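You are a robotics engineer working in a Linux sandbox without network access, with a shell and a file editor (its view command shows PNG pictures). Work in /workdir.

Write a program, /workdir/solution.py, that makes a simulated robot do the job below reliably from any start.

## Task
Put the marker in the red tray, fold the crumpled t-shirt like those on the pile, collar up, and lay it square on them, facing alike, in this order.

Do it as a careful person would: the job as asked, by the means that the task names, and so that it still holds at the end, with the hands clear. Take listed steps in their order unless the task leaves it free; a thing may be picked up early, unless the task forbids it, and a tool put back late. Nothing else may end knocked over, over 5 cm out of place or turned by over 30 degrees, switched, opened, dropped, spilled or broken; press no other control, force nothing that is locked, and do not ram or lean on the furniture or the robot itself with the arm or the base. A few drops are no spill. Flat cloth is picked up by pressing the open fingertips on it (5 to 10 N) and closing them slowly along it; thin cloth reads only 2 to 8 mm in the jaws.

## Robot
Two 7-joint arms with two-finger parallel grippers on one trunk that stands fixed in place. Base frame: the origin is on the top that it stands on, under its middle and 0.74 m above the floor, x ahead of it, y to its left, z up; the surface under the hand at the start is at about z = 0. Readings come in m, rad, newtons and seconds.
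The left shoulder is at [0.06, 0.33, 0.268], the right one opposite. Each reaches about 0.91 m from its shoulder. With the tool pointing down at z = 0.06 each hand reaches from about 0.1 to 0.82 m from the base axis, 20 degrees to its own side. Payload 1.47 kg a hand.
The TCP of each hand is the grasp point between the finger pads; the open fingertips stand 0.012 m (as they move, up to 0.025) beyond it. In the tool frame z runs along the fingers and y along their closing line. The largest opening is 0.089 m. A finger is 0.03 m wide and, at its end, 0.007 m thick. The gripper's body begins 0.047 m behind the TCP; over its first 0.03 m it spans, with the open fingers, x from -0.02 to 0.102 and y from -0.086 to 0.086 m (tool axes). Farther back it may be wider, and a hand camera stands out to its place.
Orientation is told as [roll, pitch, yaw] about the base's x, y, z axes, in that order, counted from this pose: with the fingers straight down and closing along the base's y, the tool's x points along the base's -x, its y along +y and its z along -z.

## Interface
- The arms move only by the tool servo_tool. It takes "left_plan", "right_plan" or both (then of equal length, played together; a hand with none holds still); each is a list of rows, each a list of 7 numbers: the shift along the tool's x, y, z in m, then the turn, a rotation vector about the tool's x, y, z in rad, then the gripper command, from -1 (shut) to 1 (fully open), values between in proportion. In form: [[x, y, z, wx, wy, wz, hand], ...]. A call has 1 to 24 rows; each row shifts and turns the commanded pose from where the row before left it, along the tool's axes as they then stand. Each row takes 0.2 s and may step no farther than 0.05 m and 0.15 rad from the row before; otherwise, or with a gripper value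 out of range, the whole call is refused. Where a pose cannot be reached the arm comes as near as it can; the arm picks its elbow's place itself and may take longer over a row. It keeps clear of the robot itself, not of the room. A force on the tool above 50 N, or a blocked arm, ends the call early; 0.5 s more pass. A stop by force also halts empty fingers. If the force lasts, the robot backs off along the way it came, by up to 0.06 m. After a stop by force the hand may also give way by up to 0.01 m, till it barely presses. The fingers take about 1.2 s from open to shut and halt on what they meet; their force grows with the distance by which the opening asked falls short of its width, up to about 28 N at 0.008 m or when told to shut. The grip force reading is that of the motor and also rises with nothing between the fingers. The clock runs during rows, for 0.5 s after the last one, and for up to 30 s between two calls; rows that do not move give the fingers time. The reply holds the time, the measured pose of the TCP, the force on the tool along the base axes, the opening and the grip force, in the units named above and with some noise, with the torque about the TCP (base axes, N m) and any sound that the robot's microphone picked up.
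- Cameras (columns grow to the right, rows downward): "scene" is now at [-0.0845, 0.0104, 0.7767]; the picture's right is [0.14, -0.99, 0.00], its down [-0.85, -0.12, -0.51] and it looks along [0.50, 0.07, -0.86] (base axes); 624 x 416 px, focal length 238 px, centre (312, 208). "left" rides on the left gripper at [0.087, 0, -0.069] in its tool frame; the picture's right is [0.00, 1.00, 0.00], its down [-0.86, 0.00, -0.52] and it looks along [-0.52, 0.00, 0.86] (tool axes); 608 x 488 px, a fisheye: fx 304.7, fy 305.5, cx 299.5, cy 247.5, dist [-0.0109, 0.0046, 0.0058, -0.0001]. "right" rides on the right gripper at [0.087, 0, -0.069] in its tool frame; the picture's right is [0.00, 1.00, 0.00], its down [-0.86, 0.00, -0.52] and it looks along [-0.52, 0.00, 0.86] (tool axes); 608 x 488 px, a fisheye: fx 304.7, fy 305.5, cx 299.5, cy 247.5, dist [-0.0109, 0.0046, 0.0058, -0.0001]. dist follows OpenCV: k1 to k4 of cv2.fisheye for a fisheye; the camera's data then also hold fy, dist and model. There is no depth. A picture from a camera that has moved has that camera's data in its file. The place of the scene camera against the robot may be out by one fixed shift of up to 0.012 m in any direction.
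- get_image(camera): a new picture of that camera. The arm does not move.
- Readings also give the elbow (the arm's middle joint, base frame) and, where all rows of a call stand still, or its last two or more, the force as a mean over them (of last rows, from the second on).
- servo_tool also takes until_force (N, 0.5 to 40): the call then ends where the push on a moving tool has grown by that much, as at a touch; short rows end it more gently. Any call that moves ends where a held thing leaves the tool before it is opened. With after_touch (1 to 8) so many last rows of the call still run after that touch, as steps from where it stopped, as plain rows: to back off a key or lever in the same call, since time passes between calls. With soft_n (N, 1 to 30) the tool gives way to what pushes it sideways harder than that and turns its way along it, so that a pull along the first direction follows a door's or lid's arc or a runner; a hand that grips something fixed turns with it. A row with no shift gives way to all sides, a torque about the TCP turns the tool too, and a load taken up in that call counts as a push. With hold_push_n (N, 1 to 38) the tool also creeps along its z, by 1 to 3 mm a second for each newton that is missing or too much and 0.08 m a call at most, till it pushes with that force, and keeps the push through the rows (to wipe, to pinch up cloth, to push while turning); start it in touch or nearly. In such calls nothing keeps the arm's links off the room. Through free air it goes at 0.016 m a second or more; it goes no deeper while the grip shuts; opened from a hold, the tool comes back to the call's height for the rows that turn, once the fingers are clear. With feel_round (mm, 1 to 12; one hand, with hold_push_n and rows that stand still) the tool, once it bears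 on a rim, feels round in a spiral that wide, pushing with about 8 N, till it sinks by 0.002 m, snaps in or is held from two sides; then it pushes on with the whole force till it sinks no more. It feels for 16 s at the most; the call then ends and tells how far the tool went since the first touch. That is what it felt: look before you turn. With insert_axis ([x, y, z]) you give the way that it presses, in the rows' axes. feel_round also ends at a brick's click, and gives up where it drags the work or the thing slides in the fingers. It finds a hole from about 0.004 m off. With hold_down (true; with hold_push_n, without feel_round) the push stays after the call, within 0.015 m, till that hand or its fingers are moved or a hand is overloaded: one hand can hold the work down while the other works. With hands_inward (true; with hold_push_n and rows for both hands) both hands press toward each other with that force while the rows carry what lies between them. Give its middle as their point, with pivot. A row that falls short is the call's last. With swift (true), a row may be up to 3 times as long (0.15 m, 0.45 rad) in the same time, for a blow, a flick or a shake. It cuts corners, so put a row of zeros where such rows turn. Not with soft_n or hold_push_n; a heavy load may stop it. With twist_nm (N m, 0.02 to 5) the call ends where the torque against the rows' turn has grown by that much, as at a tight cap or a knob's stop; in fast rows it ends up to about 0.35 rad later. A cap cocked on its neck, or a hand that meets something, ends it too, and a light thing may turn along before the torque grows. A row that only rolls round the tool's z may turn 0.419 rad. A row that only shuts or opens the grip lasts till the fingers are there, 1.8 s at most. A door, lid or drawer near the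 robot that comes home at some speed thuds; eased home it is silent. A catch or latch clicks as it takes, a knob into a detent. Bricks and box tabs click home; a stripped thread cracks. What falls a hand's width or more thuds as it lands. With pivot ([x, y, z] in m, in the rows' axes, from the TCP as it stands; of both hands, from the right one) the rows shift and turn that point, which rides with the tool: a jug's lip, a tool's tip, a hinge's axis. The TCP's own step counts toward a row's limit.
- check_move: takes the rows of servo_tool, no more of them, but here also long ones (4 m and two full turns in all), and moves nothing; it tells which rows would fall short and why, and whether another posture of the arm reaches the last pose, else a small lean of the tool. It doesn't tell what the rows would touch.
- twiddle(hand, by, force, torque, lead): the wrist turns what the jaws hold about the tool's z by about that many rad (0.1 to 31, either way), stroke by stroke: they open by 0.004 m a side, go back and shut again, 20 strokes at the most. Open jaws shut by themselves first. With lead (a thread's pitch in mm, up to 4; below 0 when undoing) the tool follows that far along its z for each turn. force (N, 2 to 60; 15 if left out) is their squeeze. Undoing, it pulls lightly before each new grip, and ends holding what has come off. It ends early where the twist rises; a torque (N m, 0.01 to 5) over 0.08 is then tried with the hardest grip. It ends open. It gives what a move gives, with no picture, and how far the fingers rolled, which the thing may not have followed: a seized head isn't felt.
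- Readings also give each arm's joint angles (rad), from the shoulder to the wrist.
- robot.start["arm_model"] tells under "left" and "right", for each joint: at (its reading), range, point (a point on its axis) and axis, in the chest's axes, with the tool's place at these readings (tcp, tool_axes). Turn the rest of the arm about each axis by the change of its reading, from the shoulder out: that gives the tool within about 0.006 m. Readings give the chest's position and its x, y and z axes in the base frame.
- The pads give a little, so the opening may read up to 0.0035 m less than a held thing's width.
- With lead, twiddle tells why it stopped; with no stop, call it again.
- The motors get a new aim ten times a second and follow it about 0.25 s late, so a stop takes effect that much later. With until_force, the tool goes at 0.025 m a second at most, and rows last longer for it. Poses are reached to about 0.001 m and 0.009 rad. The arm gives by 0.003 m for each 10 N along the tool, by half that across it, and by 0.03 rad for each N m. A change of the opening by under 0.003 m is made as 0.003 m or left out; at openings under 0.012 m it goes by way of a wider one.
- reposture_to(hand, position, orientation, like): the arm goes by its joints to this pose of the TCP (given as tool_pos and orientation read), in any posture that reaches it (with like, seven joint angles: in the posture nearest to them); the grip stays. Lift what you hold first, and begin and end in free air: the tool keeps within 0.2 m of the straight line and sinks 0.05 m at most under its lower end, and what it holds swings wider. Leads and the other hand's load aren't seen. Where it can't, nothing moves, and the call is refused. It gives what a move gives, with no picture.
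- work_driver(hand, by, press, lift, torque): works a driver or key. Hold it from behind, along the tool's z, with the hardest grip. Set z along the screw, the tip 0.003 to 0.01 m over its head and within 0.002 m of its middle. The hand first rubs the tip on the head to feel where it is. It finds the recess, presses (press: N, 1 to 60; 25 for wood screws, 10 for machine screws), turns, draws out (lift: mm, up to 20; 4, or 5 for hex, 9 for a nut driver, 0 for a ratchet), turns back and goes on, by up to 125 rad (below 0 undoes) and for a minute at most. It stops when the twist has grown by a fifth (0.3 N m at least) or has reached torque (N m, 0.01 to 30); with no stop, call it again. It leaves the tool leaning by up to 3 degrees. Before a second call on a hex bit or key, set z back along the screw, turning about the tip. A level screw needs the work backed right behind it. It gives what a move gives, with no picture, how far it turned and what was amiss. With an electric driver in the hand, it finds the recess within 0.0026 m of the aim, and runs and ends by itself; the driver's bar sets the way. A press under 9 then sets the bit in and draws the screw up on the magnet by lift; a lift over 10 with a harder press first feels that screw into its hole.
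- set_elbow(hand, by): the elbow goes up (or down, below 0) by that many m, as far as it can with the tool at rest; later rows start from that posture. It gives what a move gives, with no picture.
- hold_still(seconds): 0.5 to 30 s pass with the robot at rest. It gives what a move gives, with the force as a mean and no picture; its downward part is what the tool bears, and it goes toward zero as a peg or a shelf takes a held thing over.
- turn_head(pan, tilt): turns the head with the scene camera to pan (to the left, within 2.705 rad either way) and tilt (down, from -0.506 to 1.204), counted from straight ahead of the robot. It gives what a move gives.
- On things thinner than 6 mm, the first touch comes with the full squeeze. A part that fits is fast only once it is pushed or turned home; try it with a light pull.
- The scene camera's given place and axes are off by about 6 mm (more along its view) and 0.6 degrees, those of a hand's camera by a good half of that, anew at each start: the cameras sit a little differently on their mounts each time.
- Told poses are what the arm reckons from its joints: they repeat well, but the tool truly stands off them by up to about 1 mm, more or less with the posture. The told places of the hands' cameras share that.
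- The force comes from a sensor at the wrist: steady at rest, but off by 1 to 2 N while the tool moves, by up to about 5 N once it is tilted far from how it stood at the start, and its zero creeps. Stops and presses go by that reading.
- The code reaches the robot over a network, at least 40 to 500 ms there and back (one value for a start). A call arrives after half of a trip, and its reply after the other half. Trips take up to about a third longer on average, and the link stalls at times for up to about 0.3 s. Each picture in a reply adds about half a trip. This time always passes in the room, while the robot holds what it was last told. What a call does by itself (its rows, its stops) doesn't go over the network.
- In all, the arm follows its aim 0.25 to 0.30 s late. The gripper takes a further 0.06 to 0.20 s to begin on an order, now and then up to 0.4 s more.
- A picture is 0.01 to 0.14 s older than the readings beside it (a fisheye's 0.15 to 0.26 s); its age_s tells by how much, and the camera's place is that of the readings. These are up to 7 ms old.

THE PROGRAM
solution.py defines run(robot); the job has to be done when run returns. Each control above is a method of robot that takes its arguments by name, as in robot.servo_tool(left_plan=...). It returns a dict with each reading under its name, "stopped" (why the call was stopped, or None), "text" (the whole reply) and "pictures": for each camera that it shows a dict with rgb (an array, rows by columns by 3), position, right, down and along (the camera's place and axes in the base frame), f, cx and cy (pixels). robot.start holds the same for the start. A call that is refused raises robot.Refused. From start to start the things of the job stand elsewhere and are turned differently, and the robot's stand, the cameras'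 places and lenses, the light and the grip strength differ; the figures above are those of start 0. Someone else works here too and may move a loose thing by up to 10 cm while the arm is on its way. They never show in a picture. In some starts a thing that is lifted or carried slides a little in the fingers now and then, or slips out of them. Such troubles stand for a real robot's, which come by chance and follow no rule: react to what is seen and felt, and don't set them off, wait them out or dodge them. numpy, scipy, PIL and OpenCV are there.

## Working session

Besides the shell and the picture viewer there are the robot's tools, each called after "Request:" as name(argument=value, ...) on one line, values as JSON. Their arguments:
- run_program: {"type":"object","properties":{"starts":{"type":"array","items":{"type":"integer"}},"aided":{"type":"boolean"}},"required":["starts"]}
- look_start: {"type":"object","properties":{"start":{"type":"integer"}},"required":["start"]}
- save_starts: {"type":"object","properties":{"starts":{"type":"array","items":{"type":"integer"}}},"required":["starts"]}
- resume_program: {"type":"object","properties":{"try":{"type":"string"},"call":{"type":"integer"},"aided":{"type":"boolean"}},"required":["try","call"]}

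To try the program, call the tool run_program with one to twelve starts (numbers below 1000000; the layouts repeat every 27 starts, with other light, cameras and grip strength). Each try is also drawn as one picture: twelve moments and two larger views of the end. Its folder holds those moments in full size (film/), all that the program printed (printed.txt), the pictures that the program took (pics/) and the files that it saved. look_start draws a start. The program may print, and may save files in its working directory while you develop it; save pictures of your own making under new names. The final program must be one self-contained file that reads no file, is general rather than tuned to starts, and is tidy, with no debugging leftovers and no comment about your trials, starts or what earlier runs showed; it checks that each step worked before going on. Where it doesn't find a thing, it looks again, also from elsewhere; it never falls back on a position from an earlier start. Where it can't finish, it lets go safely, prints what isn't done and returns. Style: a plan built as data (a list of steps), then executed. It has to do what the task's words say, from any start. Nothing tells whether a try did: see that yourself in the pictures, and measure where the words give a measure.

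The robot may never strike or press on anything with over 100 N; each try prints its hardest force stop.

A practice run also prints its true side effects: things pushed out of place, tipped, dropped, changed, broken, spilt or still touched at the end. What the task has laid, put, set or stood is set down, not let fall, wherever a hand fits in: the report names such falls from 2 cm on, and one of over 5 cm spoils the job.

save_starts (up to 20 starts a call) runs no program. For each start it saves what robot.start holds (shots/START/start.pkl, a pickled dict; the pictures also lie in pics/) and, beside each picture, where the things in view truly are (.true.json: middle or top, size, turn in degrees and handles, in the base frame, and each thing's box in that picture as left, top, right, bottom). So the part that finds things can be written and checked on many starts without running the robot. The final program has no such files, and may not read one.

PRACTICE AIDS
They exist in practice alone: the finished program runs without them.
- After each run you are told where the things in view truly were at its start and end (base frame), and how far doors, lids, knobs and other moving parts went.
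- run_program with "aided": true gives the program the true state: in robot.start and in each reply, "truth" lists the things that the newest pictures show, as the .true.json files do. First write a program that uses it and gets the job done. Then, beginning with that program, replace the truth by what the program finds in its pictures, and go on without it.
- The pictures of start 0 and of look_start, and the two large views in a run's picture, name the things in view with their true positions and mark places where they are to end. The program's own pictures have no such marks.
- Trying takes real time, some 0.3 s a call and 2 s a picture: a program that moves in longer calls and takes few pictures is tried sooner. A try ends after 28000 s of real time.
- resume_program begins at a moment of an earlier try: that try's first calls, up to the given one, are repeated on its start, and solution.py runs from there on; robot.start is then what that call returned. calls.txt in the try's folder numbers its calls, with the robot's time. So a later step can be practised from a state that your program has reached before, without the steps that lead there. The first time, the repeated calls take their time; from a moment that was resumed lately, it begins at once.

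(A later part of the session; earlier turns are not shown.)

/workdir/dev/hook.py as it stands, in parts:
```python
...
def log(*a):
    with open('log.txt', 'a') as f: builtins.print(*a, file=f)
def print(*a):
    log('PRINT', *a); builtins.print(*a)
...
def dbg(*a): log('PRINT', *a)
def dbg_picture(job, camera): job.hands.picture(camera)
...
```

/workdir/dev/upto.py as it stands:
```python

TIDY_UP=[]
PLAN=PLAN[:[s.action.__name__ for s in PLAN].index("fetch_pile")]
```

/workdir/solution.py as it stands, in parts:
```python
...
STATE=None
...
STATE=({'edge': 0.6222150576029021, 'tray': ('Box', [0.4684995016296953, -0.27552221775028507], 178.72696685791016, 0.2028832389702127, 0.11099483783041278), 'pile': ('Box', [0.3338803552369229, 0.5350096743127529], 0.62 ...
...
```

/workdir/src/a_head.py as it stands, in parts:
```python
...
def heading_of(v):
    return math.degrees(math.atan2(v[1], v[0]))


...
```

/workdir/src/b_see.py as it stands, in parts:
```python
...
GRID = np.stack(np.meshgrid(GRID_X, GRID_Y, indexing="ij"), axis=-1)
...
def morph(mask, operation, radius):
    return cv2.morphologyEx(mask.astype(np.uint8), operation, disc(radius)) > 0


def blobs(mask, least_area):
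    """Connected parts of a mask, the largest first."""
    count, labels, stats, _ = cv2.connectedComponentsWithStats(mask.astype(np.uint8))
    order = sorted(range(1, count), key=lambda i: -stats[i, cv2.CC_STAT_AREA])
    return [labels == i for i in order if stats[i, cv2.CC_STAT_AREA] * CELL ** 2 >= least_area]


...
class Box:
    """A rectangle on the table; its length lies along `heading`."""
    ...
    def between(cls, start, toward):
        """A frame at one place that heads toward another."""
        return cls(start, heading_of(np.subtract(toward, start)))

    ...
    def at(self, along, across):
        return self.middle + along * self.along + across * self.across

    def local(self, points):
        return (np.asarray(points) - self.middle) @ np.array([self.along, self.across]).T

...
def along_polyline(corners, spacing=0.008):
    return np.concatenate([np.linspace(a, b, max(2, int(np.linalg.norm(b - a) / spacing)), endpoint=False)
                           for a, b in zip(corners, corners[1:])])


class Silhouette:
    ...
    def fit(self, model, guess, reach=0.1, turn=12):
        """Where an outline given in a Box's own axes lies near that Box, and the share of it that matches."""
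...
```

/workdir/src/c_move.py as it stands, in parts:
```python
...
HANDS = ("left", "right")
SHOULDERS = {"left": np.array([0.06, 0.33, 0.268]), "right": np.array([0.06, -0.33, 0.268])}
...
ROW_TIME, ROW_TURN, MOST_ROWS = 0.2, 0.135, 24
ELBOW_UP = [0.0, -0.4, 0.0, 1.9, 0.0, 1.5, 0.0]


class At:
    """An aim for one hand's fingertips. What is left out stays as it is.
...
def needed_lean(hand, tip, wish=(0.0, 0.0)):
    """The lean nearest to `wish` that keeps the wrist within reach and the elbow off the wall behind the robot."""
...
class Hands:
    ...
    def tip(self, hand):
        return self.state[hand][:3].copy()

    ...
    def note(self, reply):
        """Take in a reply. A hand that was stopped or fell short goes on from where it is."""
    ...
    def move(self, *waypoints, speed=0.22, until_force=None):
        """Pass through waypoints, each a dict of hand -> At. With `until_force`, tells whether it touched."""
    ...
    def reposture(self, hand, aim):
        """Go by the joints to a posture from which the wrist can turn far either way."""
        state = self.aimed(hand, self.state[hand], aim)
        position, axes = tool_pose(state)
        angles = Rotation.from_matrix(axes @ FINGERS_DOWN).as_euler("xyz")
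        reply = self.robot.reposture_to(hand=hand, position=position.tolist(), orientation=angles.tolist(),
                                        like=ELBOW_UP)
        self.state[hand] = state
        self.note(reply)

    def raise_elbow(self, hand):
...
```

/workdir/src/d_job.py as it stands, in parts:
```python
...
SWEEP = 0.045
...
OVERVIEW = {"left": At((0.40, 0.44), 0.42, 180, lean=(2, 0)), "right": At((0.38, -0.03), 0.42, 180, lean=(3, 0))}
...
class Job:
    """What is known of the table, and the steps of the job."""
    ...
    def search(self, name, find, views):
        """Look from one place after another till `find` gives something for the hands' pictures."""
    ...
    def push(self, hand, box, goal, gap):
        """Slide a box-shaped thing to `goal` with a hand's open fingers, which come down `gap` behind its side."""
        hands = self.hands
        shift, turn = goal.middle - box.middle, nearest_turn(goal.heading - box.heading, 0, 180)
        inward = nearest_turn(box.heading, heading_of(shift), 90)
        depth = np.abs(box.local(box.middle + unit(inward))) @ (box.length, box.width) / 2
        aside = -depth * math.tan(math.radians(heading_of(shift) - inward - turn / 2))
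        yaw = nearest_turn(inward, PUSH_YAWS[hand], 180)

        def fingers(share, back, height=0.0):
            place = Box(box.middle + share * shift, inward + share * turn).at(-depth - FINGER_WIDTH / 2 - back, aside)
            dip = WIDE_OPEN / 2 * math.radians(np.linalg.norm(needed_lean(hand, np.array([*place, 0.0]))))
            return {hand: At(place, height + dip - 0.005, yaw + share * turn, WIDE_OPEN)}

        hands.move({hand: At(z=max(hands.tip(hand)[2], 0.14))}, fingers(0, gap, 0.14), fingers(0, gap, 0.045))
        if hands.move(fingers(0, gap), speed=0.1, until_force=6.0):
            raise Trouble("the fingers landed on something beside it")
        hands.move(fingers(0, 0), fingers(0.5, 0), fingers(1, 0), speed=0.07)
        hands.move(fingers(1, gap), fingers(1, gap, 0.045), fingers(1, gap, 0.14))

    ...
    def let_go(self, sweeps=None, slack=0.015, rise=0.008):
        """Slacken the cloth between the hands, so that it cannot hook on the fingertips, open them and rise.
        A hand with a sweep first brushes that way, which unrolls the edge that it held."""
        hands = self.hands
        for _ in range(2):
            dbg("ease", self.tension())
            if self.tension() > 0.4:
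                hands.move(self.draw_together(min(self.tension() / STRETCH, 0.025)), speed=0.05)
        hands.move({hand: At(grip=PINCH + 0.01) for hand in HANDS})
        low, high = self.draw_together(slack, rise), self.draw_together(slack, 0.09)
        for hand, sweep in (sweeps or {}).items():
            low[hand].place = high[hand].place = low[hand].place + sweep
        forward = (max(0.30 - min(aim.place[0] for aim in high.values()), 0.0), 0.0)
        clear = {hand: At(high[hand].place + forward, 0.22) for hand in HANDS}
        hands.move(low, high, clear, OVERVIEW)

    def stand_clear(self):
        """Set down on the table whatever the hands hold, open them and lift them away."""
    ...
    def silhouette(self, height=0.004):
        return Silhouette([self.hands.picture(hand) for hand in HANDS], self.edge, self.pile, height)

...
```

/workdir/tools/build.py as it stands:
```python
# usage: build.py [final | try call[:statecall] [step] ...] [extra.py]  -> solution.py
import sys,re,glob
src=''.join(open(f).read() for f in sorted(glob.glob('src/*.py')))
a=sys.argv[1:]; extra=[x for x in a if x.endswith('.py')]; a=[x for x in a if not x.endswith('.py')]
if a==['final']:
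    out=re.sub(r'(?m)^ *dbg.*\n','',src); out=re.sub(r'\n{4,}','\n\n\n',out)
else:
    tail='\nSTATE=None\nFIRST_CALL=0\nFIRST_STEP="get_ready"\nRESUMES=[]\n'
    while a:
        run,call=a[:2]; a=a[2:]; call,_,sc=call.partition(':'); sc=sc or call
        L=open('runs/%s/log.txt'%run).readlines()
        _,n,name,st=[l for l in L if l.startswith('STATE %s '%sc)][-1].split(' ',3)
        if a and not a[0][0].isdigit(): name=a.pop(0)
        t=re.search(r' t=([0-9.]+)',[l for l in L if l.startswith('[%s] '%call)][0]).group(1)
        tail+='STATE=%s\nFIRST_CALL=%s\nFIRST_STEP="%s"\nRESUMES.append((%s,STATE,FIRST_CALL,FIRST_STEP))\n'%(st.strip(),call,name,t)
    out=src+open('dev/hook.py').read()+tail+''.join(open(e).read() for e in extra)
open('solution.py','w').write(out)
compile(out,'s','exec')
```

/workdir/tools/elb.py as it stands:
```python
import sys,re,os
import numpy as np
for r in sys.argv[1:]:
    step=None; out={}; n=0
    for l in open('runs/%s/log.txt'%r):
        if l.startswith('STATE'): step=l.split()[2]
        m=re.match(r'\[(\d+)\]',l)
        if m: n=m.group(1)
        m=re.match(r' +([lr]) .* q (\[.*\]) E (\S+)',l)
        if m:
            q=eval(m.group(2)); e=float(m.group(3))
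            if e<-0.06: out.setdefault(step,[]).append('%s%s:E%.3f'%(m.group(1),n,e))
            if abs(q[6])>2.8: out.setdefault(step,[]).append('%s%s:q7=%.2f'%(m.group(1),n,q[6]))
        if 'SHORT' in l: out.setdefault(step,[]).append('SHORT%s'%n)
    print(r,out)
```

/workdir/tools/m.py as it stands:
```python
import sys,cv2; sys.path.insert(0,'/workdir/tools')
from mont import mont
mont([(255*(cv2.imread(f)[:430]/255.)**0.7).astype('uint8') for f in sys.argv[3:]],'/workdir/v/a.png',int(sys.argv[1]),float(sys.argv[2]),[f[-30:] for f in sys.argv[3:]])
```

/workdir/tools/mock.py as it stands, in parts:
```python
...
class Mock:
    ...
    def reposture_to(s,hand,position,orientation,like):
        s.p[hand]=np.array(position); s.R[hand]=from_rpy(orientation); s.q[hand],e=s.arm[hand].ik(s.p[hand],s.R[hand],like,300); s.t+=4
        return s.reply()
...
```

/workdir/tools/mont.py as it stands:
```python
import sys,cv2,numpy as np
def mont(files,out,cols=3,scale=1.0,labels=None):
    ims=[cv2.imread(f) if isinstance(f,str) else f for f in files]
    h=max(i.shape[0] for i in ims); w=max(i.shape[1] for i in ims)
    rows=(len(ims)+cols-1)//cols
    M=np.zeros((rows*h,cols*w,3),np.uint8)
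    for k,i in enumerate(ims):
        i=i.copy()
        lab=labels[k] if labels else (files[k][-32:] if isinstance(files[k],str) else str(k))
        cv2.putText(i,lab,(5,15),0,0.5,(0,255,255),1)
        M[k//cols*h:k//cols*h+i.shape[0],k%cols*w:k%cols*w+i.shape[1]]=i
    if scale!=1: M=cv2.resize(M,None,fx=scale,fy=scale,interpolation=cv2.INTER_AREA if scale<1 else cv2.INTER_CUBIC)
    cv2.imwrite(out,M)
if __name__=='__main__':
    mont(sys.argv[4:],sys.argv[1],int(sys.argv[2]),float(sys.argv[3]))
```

```bash
cd /workdir; python3 - <<'E'
s=open('src/c_move.py').read()
def rep(a,b):
    global s
    assert s.count(a)==1,(s.count(a),a); s=s.replace(a,b)
rep('ELBOW_UP = [0.0, -0.4, 0.0, 1.9, 0.0, 1.5, 0.0]\n','JOINT_SENSES = {"left": -1, "right": 1}\n')
rep('''        """Go by the joints to a posture from which the wrist can turn far either way."""
''','''        """Go by the joints to the posture with the elbow straight up and the wrist free to turn either way."""
''')
rep('''        reply = self.robot.reposture_to(hand=hand, position=position.tolist(), orientation=angles.tolist(),
                                        like=ELBOW_UP)
        self.state[hand] = state
        self.note(reply)
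''','''        bearing = heading_of(state[:3] - SHOULDERS[hand])
        swing, twist = JOINT_SENSES[hand] * np.radians([bearing, bearing + 180 - state[3]])
        reply = self.robot.reposture_to(hand=hand, position=position.tolist(), orientation=angles.tolist(),
                                        like=[float(swing), -0.4, 0.0, 1.9, 0.0, 1.5, float(twist)])
        self.state[hand] = state
        self.note(reply)

    def right_elbows(self):
        """Elbows drift sideways as the arms work, and then toward the wall; set them straight again."""
        for hand in HANDS:
            if abs(self.reading[hand + "_joint angles"][2]) > 0.3:
                self.reposture(hand, At())
''')
open('src/c_move.py','w').write(s.replace('right_elbows','straighten_elbows'))
s=open('src/d_job.py').read()
rep('''        hands.move({hand: At(z=max(hands.tip(hand)[2], 0.14))}, fingers(0, gap, 0.14), fingers(0, gap, 0.045))
''','''        hands.reposture(hand, At(box.middle, 0.26, yaw))
        hands.move(fingers(0, gap, 0.14), fingers(0, gap, 0.045))
''')
rep('''        hands.move(low, high, clear, OVERVIEW)
''','''        hands.move(low, high, clear, OVERVIEW)
        hands.straighten_elbows()
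''')
open('src/d_job.py','w').write(s)
E
python3 tools/build.py
```

```text
(no output)
```

Request:
run_program(starts=[250,247])

```text
start 250: the program ran to its end; ended at 264 s after 134 calls; force stops 0; side effects: none; picture: runs/031_start250/film.png
truly, at the start (base frame, m): marker middle [0.548, 0.463, 0.01], turned 94.0 degrees; red tray top [0.455, -0.194, 0.004], turned 125.0 degrees; blue work t-shirt middle [0.402, 0.204, 0.02], its own corners (two of the hem, then the upper outer ends) [[0.478, -0.049, 0.01], [0.417, 0.145, 0.001], [0.383, 0.245, 0.02], [0.412, -0.061, 0.006]], the middle of its top edge [0.374, 0.158, 0.002], 25% lying open; red tray middle [0.455, -0.194, 0.013], turned 125.0 degrees; folded blue t-shirt middle [0.327, 0.639, 0.029], turned 91.0 degrees; folded blue t-shirt middle [0.321, 0.633, 0.01], turned 89.0 degrees
truly, at the end (base frame, m): marker middle [0.458, -0.203, 0.014], turned -145.0 degrees; red tray top [0.452, -0.197, 0.004], turned 125.0 degrees; blue work t-shirt middle [0.347, 0.645, 0.052], its own corners (two of the hem, then the upper outer ends) [[0.214, 0.613, 0.046], [0.222, 0.667, 0.049], [0.352, 0.792, 0.045], [0.313, 0.508, 0.02]], the middle of its top edge [0.171, 0.655, 0.041], 29% lying open; red tray middle [0.452, -0.197, 0.013], turned 125.0 degrees; folded blue t-shirt middle [0.321, 0.65, 0.029], turned 93.0 degrees; folded blue t-shirt middle [0.315, 0.645, 0.01], turned 90.0 degrees
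Done: the marker is in the tray, and the shirt lies folded on the pile.

start 247: the program ran to its end; ended at 223 s after 110 calls; force stops 0; side effects: none; picture: runs/031_start247/film.png
truly, at the start (base frame, m): marker middle [0.407, 0.454, 0.01], turned 76.0 degrees; red tray top [0.245, -0.21, 0.004], turned 81.0 degrees; blue work t-shirt middle [0.252, 0.154, 0.02], its own corners (two of the hem, then the upper outer ends) [[0.328, -0.099, 0.01], [0.267, 0.095, 0.001], [0.233, 0.195, 0.02], [0.262, -0.111, 0.006]], the middle of its top edge [0.224, 0.108, 0.002], 25% lying open; folded blue t-shirt middle [0.177, 0.589, 0.029], turned 91.0 degrees; folded blue t-shirt middle [0.171, 0.583, 0.01], turned 89.0 degrees; red tray middle [0.245, -0.21, 0.013], turned 81.0 degrees
truly, at the end (base frame, m): marker middle [0.26, -0.21, 0.014], turned 171.0 degrees; red tray top [0.248, -0.208, 0.004], turned 81.0 degrees; blue work t-shirt middle [0.333, 0.062, 0.014], its own corners (two of the hem, then the upper outer ends) [[0.253, 0.17, 0.005], [0.404, 0.192, 0.01], [0.485, 0.106, -0.028], [0.244, 0.1, 0.016]], the middle of its top edge [0.323, 0.24, 0.002], 27% lying open; red tray middle [0.248, -0.208, 0.013], turned 81.0 degrees
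Could not measure the folded shirt: the folded shirt's sides are not seen.
Not done: measure the folded shirt; draw the pile within reach; take hold of the folded shirt; lift it; lay it on the pile; see that it lies square.
```

```bash
cd /workdir; cat > tools/rep.sh <<'E'
#!/bin/bash
for R in "$@"; do echo "== $R"; grep -E "PRINT (pack|laid|Could|missed|hem \[|strip|far side|Not|Done)" runs/$R/log.txt | sed -E "s/np.float64//g; s/([0-9]\.[0-9]{4})[0-9]+/\1/g; s/\{.*//" | cut -c7-170
awk '/^STATE/{s=$3} /^ +[lr] /{match($0,/ w [0-9.]+/); w=substr($0,RSTART+3,RLENGTH-3); if(w<0.013 && w!=last[$1]){ if(s!=ps){printf "\n%s:",s; ps=s}; printf " %s%.1f",$1,w*1000}; last[$1]=w} END{print ""}' runs/$R/log.txt | tr '\n' ';'; echo; python3 tools/elb.py $R; done
python3 tools/fin.py "$@"
E
chmod +x tools/rep.sh; tools/rep.sh $(ls runs | tail -2)
```

```text
== 031_start247
far side [ 0.2621 -0.1563] 87.9920 1.0 [0.1314 0.1115]
strip [ 0.2693 -0.1566] 87.1316 [0.2697 0.2388] 
hem [0.3361 0.198 ] 92.7000 0.9491
Could not measure the folded shirt: the folded shirt's sides are not seen.
Not done: measure the folded shirt; draw the pile within reach; take hold of the folded shirt; lift it; lay it on the pile; see that it lies square.
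;take_heap: l7.1 r4.3;shake_out: l6.9 l6.4 l6.0;take_hem: l5.2;spread: l3.6 l3.2;haul_in: l4.3 r4.3;fold_far_side: l4.8 r3.2 l4.3;lift_shoulders: l5.6 r6.0 r4.3;
031_start247 {}
== 031_start250
far side [ 0.2637 -0.1219] 83.9708 1.0 [0.1362 0.1417]
strip [ 0.2787 -0.1235] 85.5130 [0.2673 0.2537] 
hem [0.3447 0.2118] 96.4505 0.6976
packet [0.354  0.0927] -79.4977 0.3572 0.2687
laid [-0.0002 -0.0098] -1.2066 stack [ 0.008  -0.0076] 0.0043 0.0188
Done: the marker is in the tray, and the shirt lies folded on the pile.
;take_heap: l8.6 r4.3;shake_out: l7.0 l6.2;take_hem: l3.9;spread: r3.9 r4.3 r3.9;fold_far_side: l2.3 r5.1 r4.7;lift_shoulders: l3.9 r3.5 l3.5 r3.1;take_packet: l6.6 r9.4;lift_packet: l6.2 r8.6;lay_packet: l5.9 r7.4;
031_start250 {'lay_packet': ['r111:q7=-2.94']}
```

View /workdir/v/m1.png

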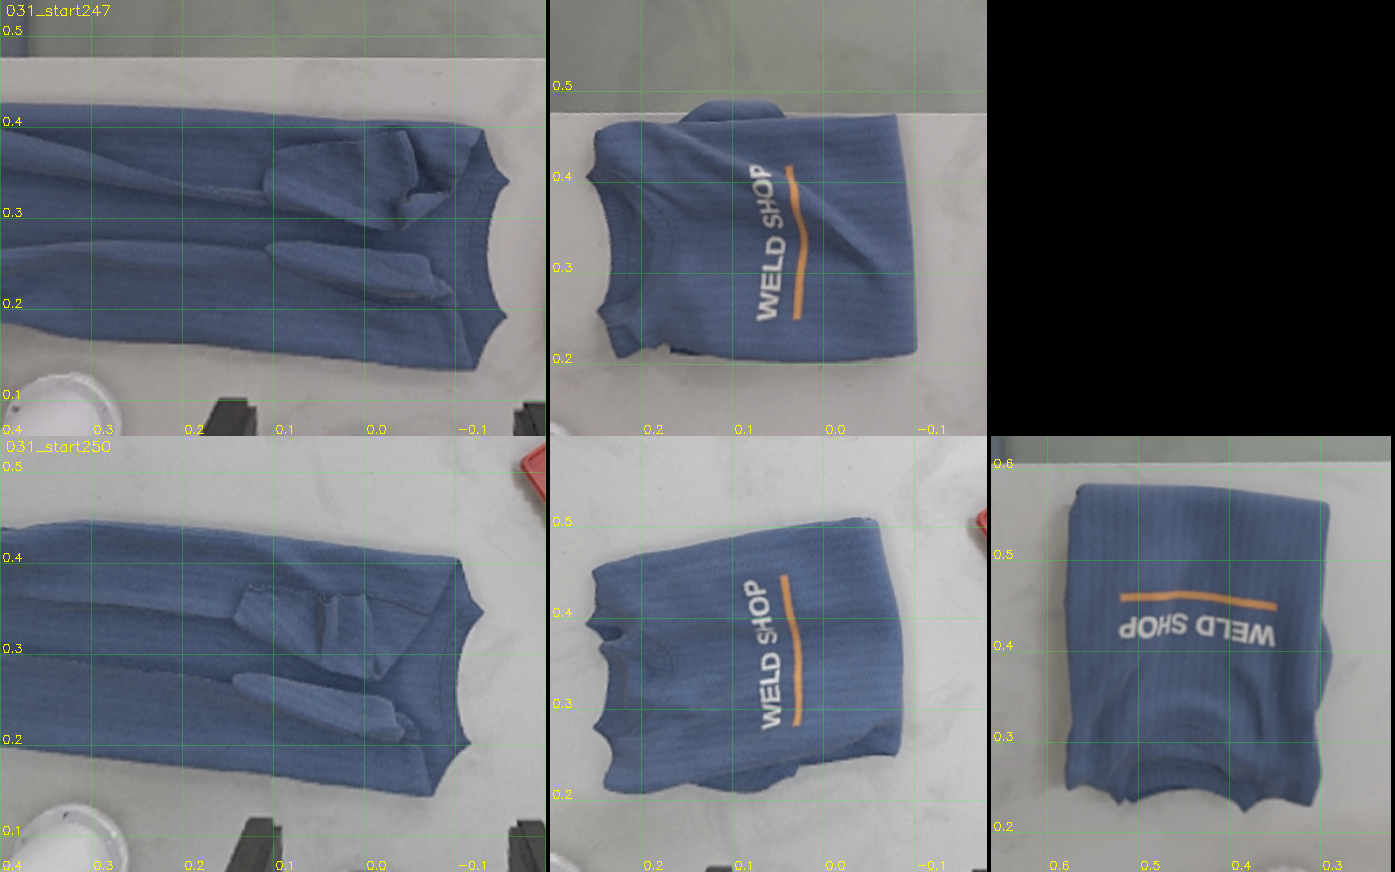

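```bash
cd /workdir; cat > dev/g1.py <<'E'

NARROW = 0.09
def shoulders(self, place, z, heading, narrow=0.0):
    frame = Box(place, heading + self.skew); aims = {}
    for hand, side in (("left", -1), ("right", 1)):
        spot = frame.at(0, side * (self.span - narrow) / 2)
        aims[hand] = At(spot, z, heading + 90, lean=needed_lean(hand, np.array([*spot, z]), -side * 150 * narrow * frame.across))
    return aims
Job.shoulders = shoulders
def fold_in_half(self):
    hands = self.hands
    seen = self.silhouette(0.008)
    held = (hands.tip("left")[:2] + hands.tip("right")[:2]) / 2
    lying = blobs(morph(seen.cloth & (GRID[..., 1] > held[1] + 0.16), cv2.MORPH_OPEN, 0.02), 0.02)
    rough = Box.between(held, GRID[lying[0]].mean(axis=0))
    guess = Box(rough.at(np.percentile(rough.local(GRID[lying[0]])[:, 0], 97), 0), rough.heading)
    hem, match = seen.fit(along_polyline(np.array([(-0.22, 0.135), (0, 0.13), (0, -0.13), (-0.22, -0.135)])), guess, 0.05, 20)
    dbg("hem", hem.middle, hem.heading, match)
    for back, z, narrow in ((-0.30, 0.30, NARROW), (-0.20, 0.245, NARROW), (-0.12, 0.19, NARROW), (-0.028, 0.085, NARROW), (-0.012, 0.05, NARROW * 0.8), (-0.008, 0.028, 0.0)):
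        hands.move(self.shoulders(hem.at(back, 0), z, hem.heading, narrow), speed=0.16)
        dbg_picture(self, "left")
    self.let_go({hand: SWEEP * hem.along for hand in HANDS}, slack=0.0, rise=-0.004)
    self.hem = hem
PLAN=[s._replace(action=globals().get(s.action.__name__,s.action),retry_from=None) for s in PLAN]
E
python3 tools/build.py 027_start224 65 dev/g1.py dev/upto.py
cat > tools/tips.py <<'E'
import sys,re,numpy as np
t=open('runs/%s/log.txt'%sys.argv[1]).read()
h=re.search(r'PRINT hem \[ *([-\d.]+) +([-\d.]+) *\] ([\d.]+)',t); m=np.array([float(h.group(1)),float(h.group(2))]); a=np.radians(float(h.group(3)))
A=np.array([[np.cos(a),np.sin(a)],[-np.sin(a),np.cos(a)]]); last=None
for n,x in re.findall(r'\[(\d+)\] pic[^\n]*\n +TRUTH ([^\n]*)',t):
    c=np.array(eval(x)['own_corners'])[2:]; o=np.c_[(c[:,:2]-m)@A.T,c[:,2]].round(3).tolist()
    if o!=last: print(n,'far',o[0],'near',o[1])
    last=o
E
```

```text
(no output)
```

Request:
resume_program(try="027_start224", call=65, aided=true)

```text
start 224: the program ran to its end; ended at 170 s after 27 calls; force stops 0; side effects: none; picture: runs/032_start224/film.png
truly, at the start (base frame, m): marker middle [0.555, 0.329, 0.01], turned 90.0 degrees; red tray top [0.474, -0.277, 0.004], turned 89.0 degrees; blue work t-shirt middle [0.402, 0.104, 0.02], its own corners (two of the hem, then the upper outer ends) [[0.478, -0.149, 0.01], [0.417, 0.045, 0.001], [0.383, 0.145, 0.02], [0.412, -0.161, 0.006]], the middle of its top edge [0.374, 0.058, 0.002], 25% lying open; red tray middle [0.474, -0.277, 0.013], turned 89.0 degrees; folded blue t-shirt middle [0.327, 0.539, 0.029], turned 91.0 degrees; folded blue t-shirt middle [0.321, 0.533, 0.01], turned 89.0 degrees
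truly, at the end (base frame, m): marker middle [0.472, -0.275, 0.014], turned -180.0 degrees; red tray top [0.474, -0.277, 0.004], turned 89.0 degrees; blue work t-shirt middle [0.354, 0.071, 0.016], its own corners (two of the hem, then the upper outer ends) [[0.261, 0.199, 0.006], [0.368, 0.205, 0.01], [0.436, 0.107, 0.015], [0.305, 0.097, 0.036]], the middle of its top edge [0.347, 0.187, 0.027], 25% lying open; folded blue t-shirt middle [0.326, 0.539, 0.029], turned 91.0 degrees
Done: the marker is in the tray, and the shirt lies folded on the pile.
```

```bash
cd /workdir; R=$(ls runs | tail -1); python3 tools/tips.py $R; grep -E "SHORT|PRINT (pack|ease|Could)" runs/$R/log.txt | cut -c1-200; python3 tools/m.py 4 0.75 $(ls runs/$R/c*.png | sort | tail -10)
```

```text
66 far [-0.215, 0.103, 0.018] near [-0.23, 0.176, 0.005]
73 far [-0.313, -0.091, 0.212] near [-0.345, 0.102, 0.294]
74 far [-0.312, -0.092, 0.212] near [-0.345, 0.102, 0.294]
76 far [-0.283, -0.064, 0.123] near [-0.316, 0.046, 0.178]
78 far [-0.174, -0.088, 0.07] near [-0.233, 0.044, 0.137]
80 far [-0.121, -0.076, 0.026] near [-0.173, 0.046, 0.096]
82 far [-0.113, -0.08, 0.018] near [-0.119, 0.038, 0.046]
84 far [-0.109, -0.081, 0.015] near [-0.108, 0.042, 0.037]
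86 far [-0.107, -0.085, 0.015] near [-0.099, 0.05, 0.035]
91 far [-0.108, -0.084, 0.015] near [-0.103, 0.048, 0.036]
PRINT ease 1.72296593163068
PRINT ease -0.09939591559999177
PRINT packet [0.3558 0.0742] -82.87722537322614 0.3176 0.27155555555555555
```

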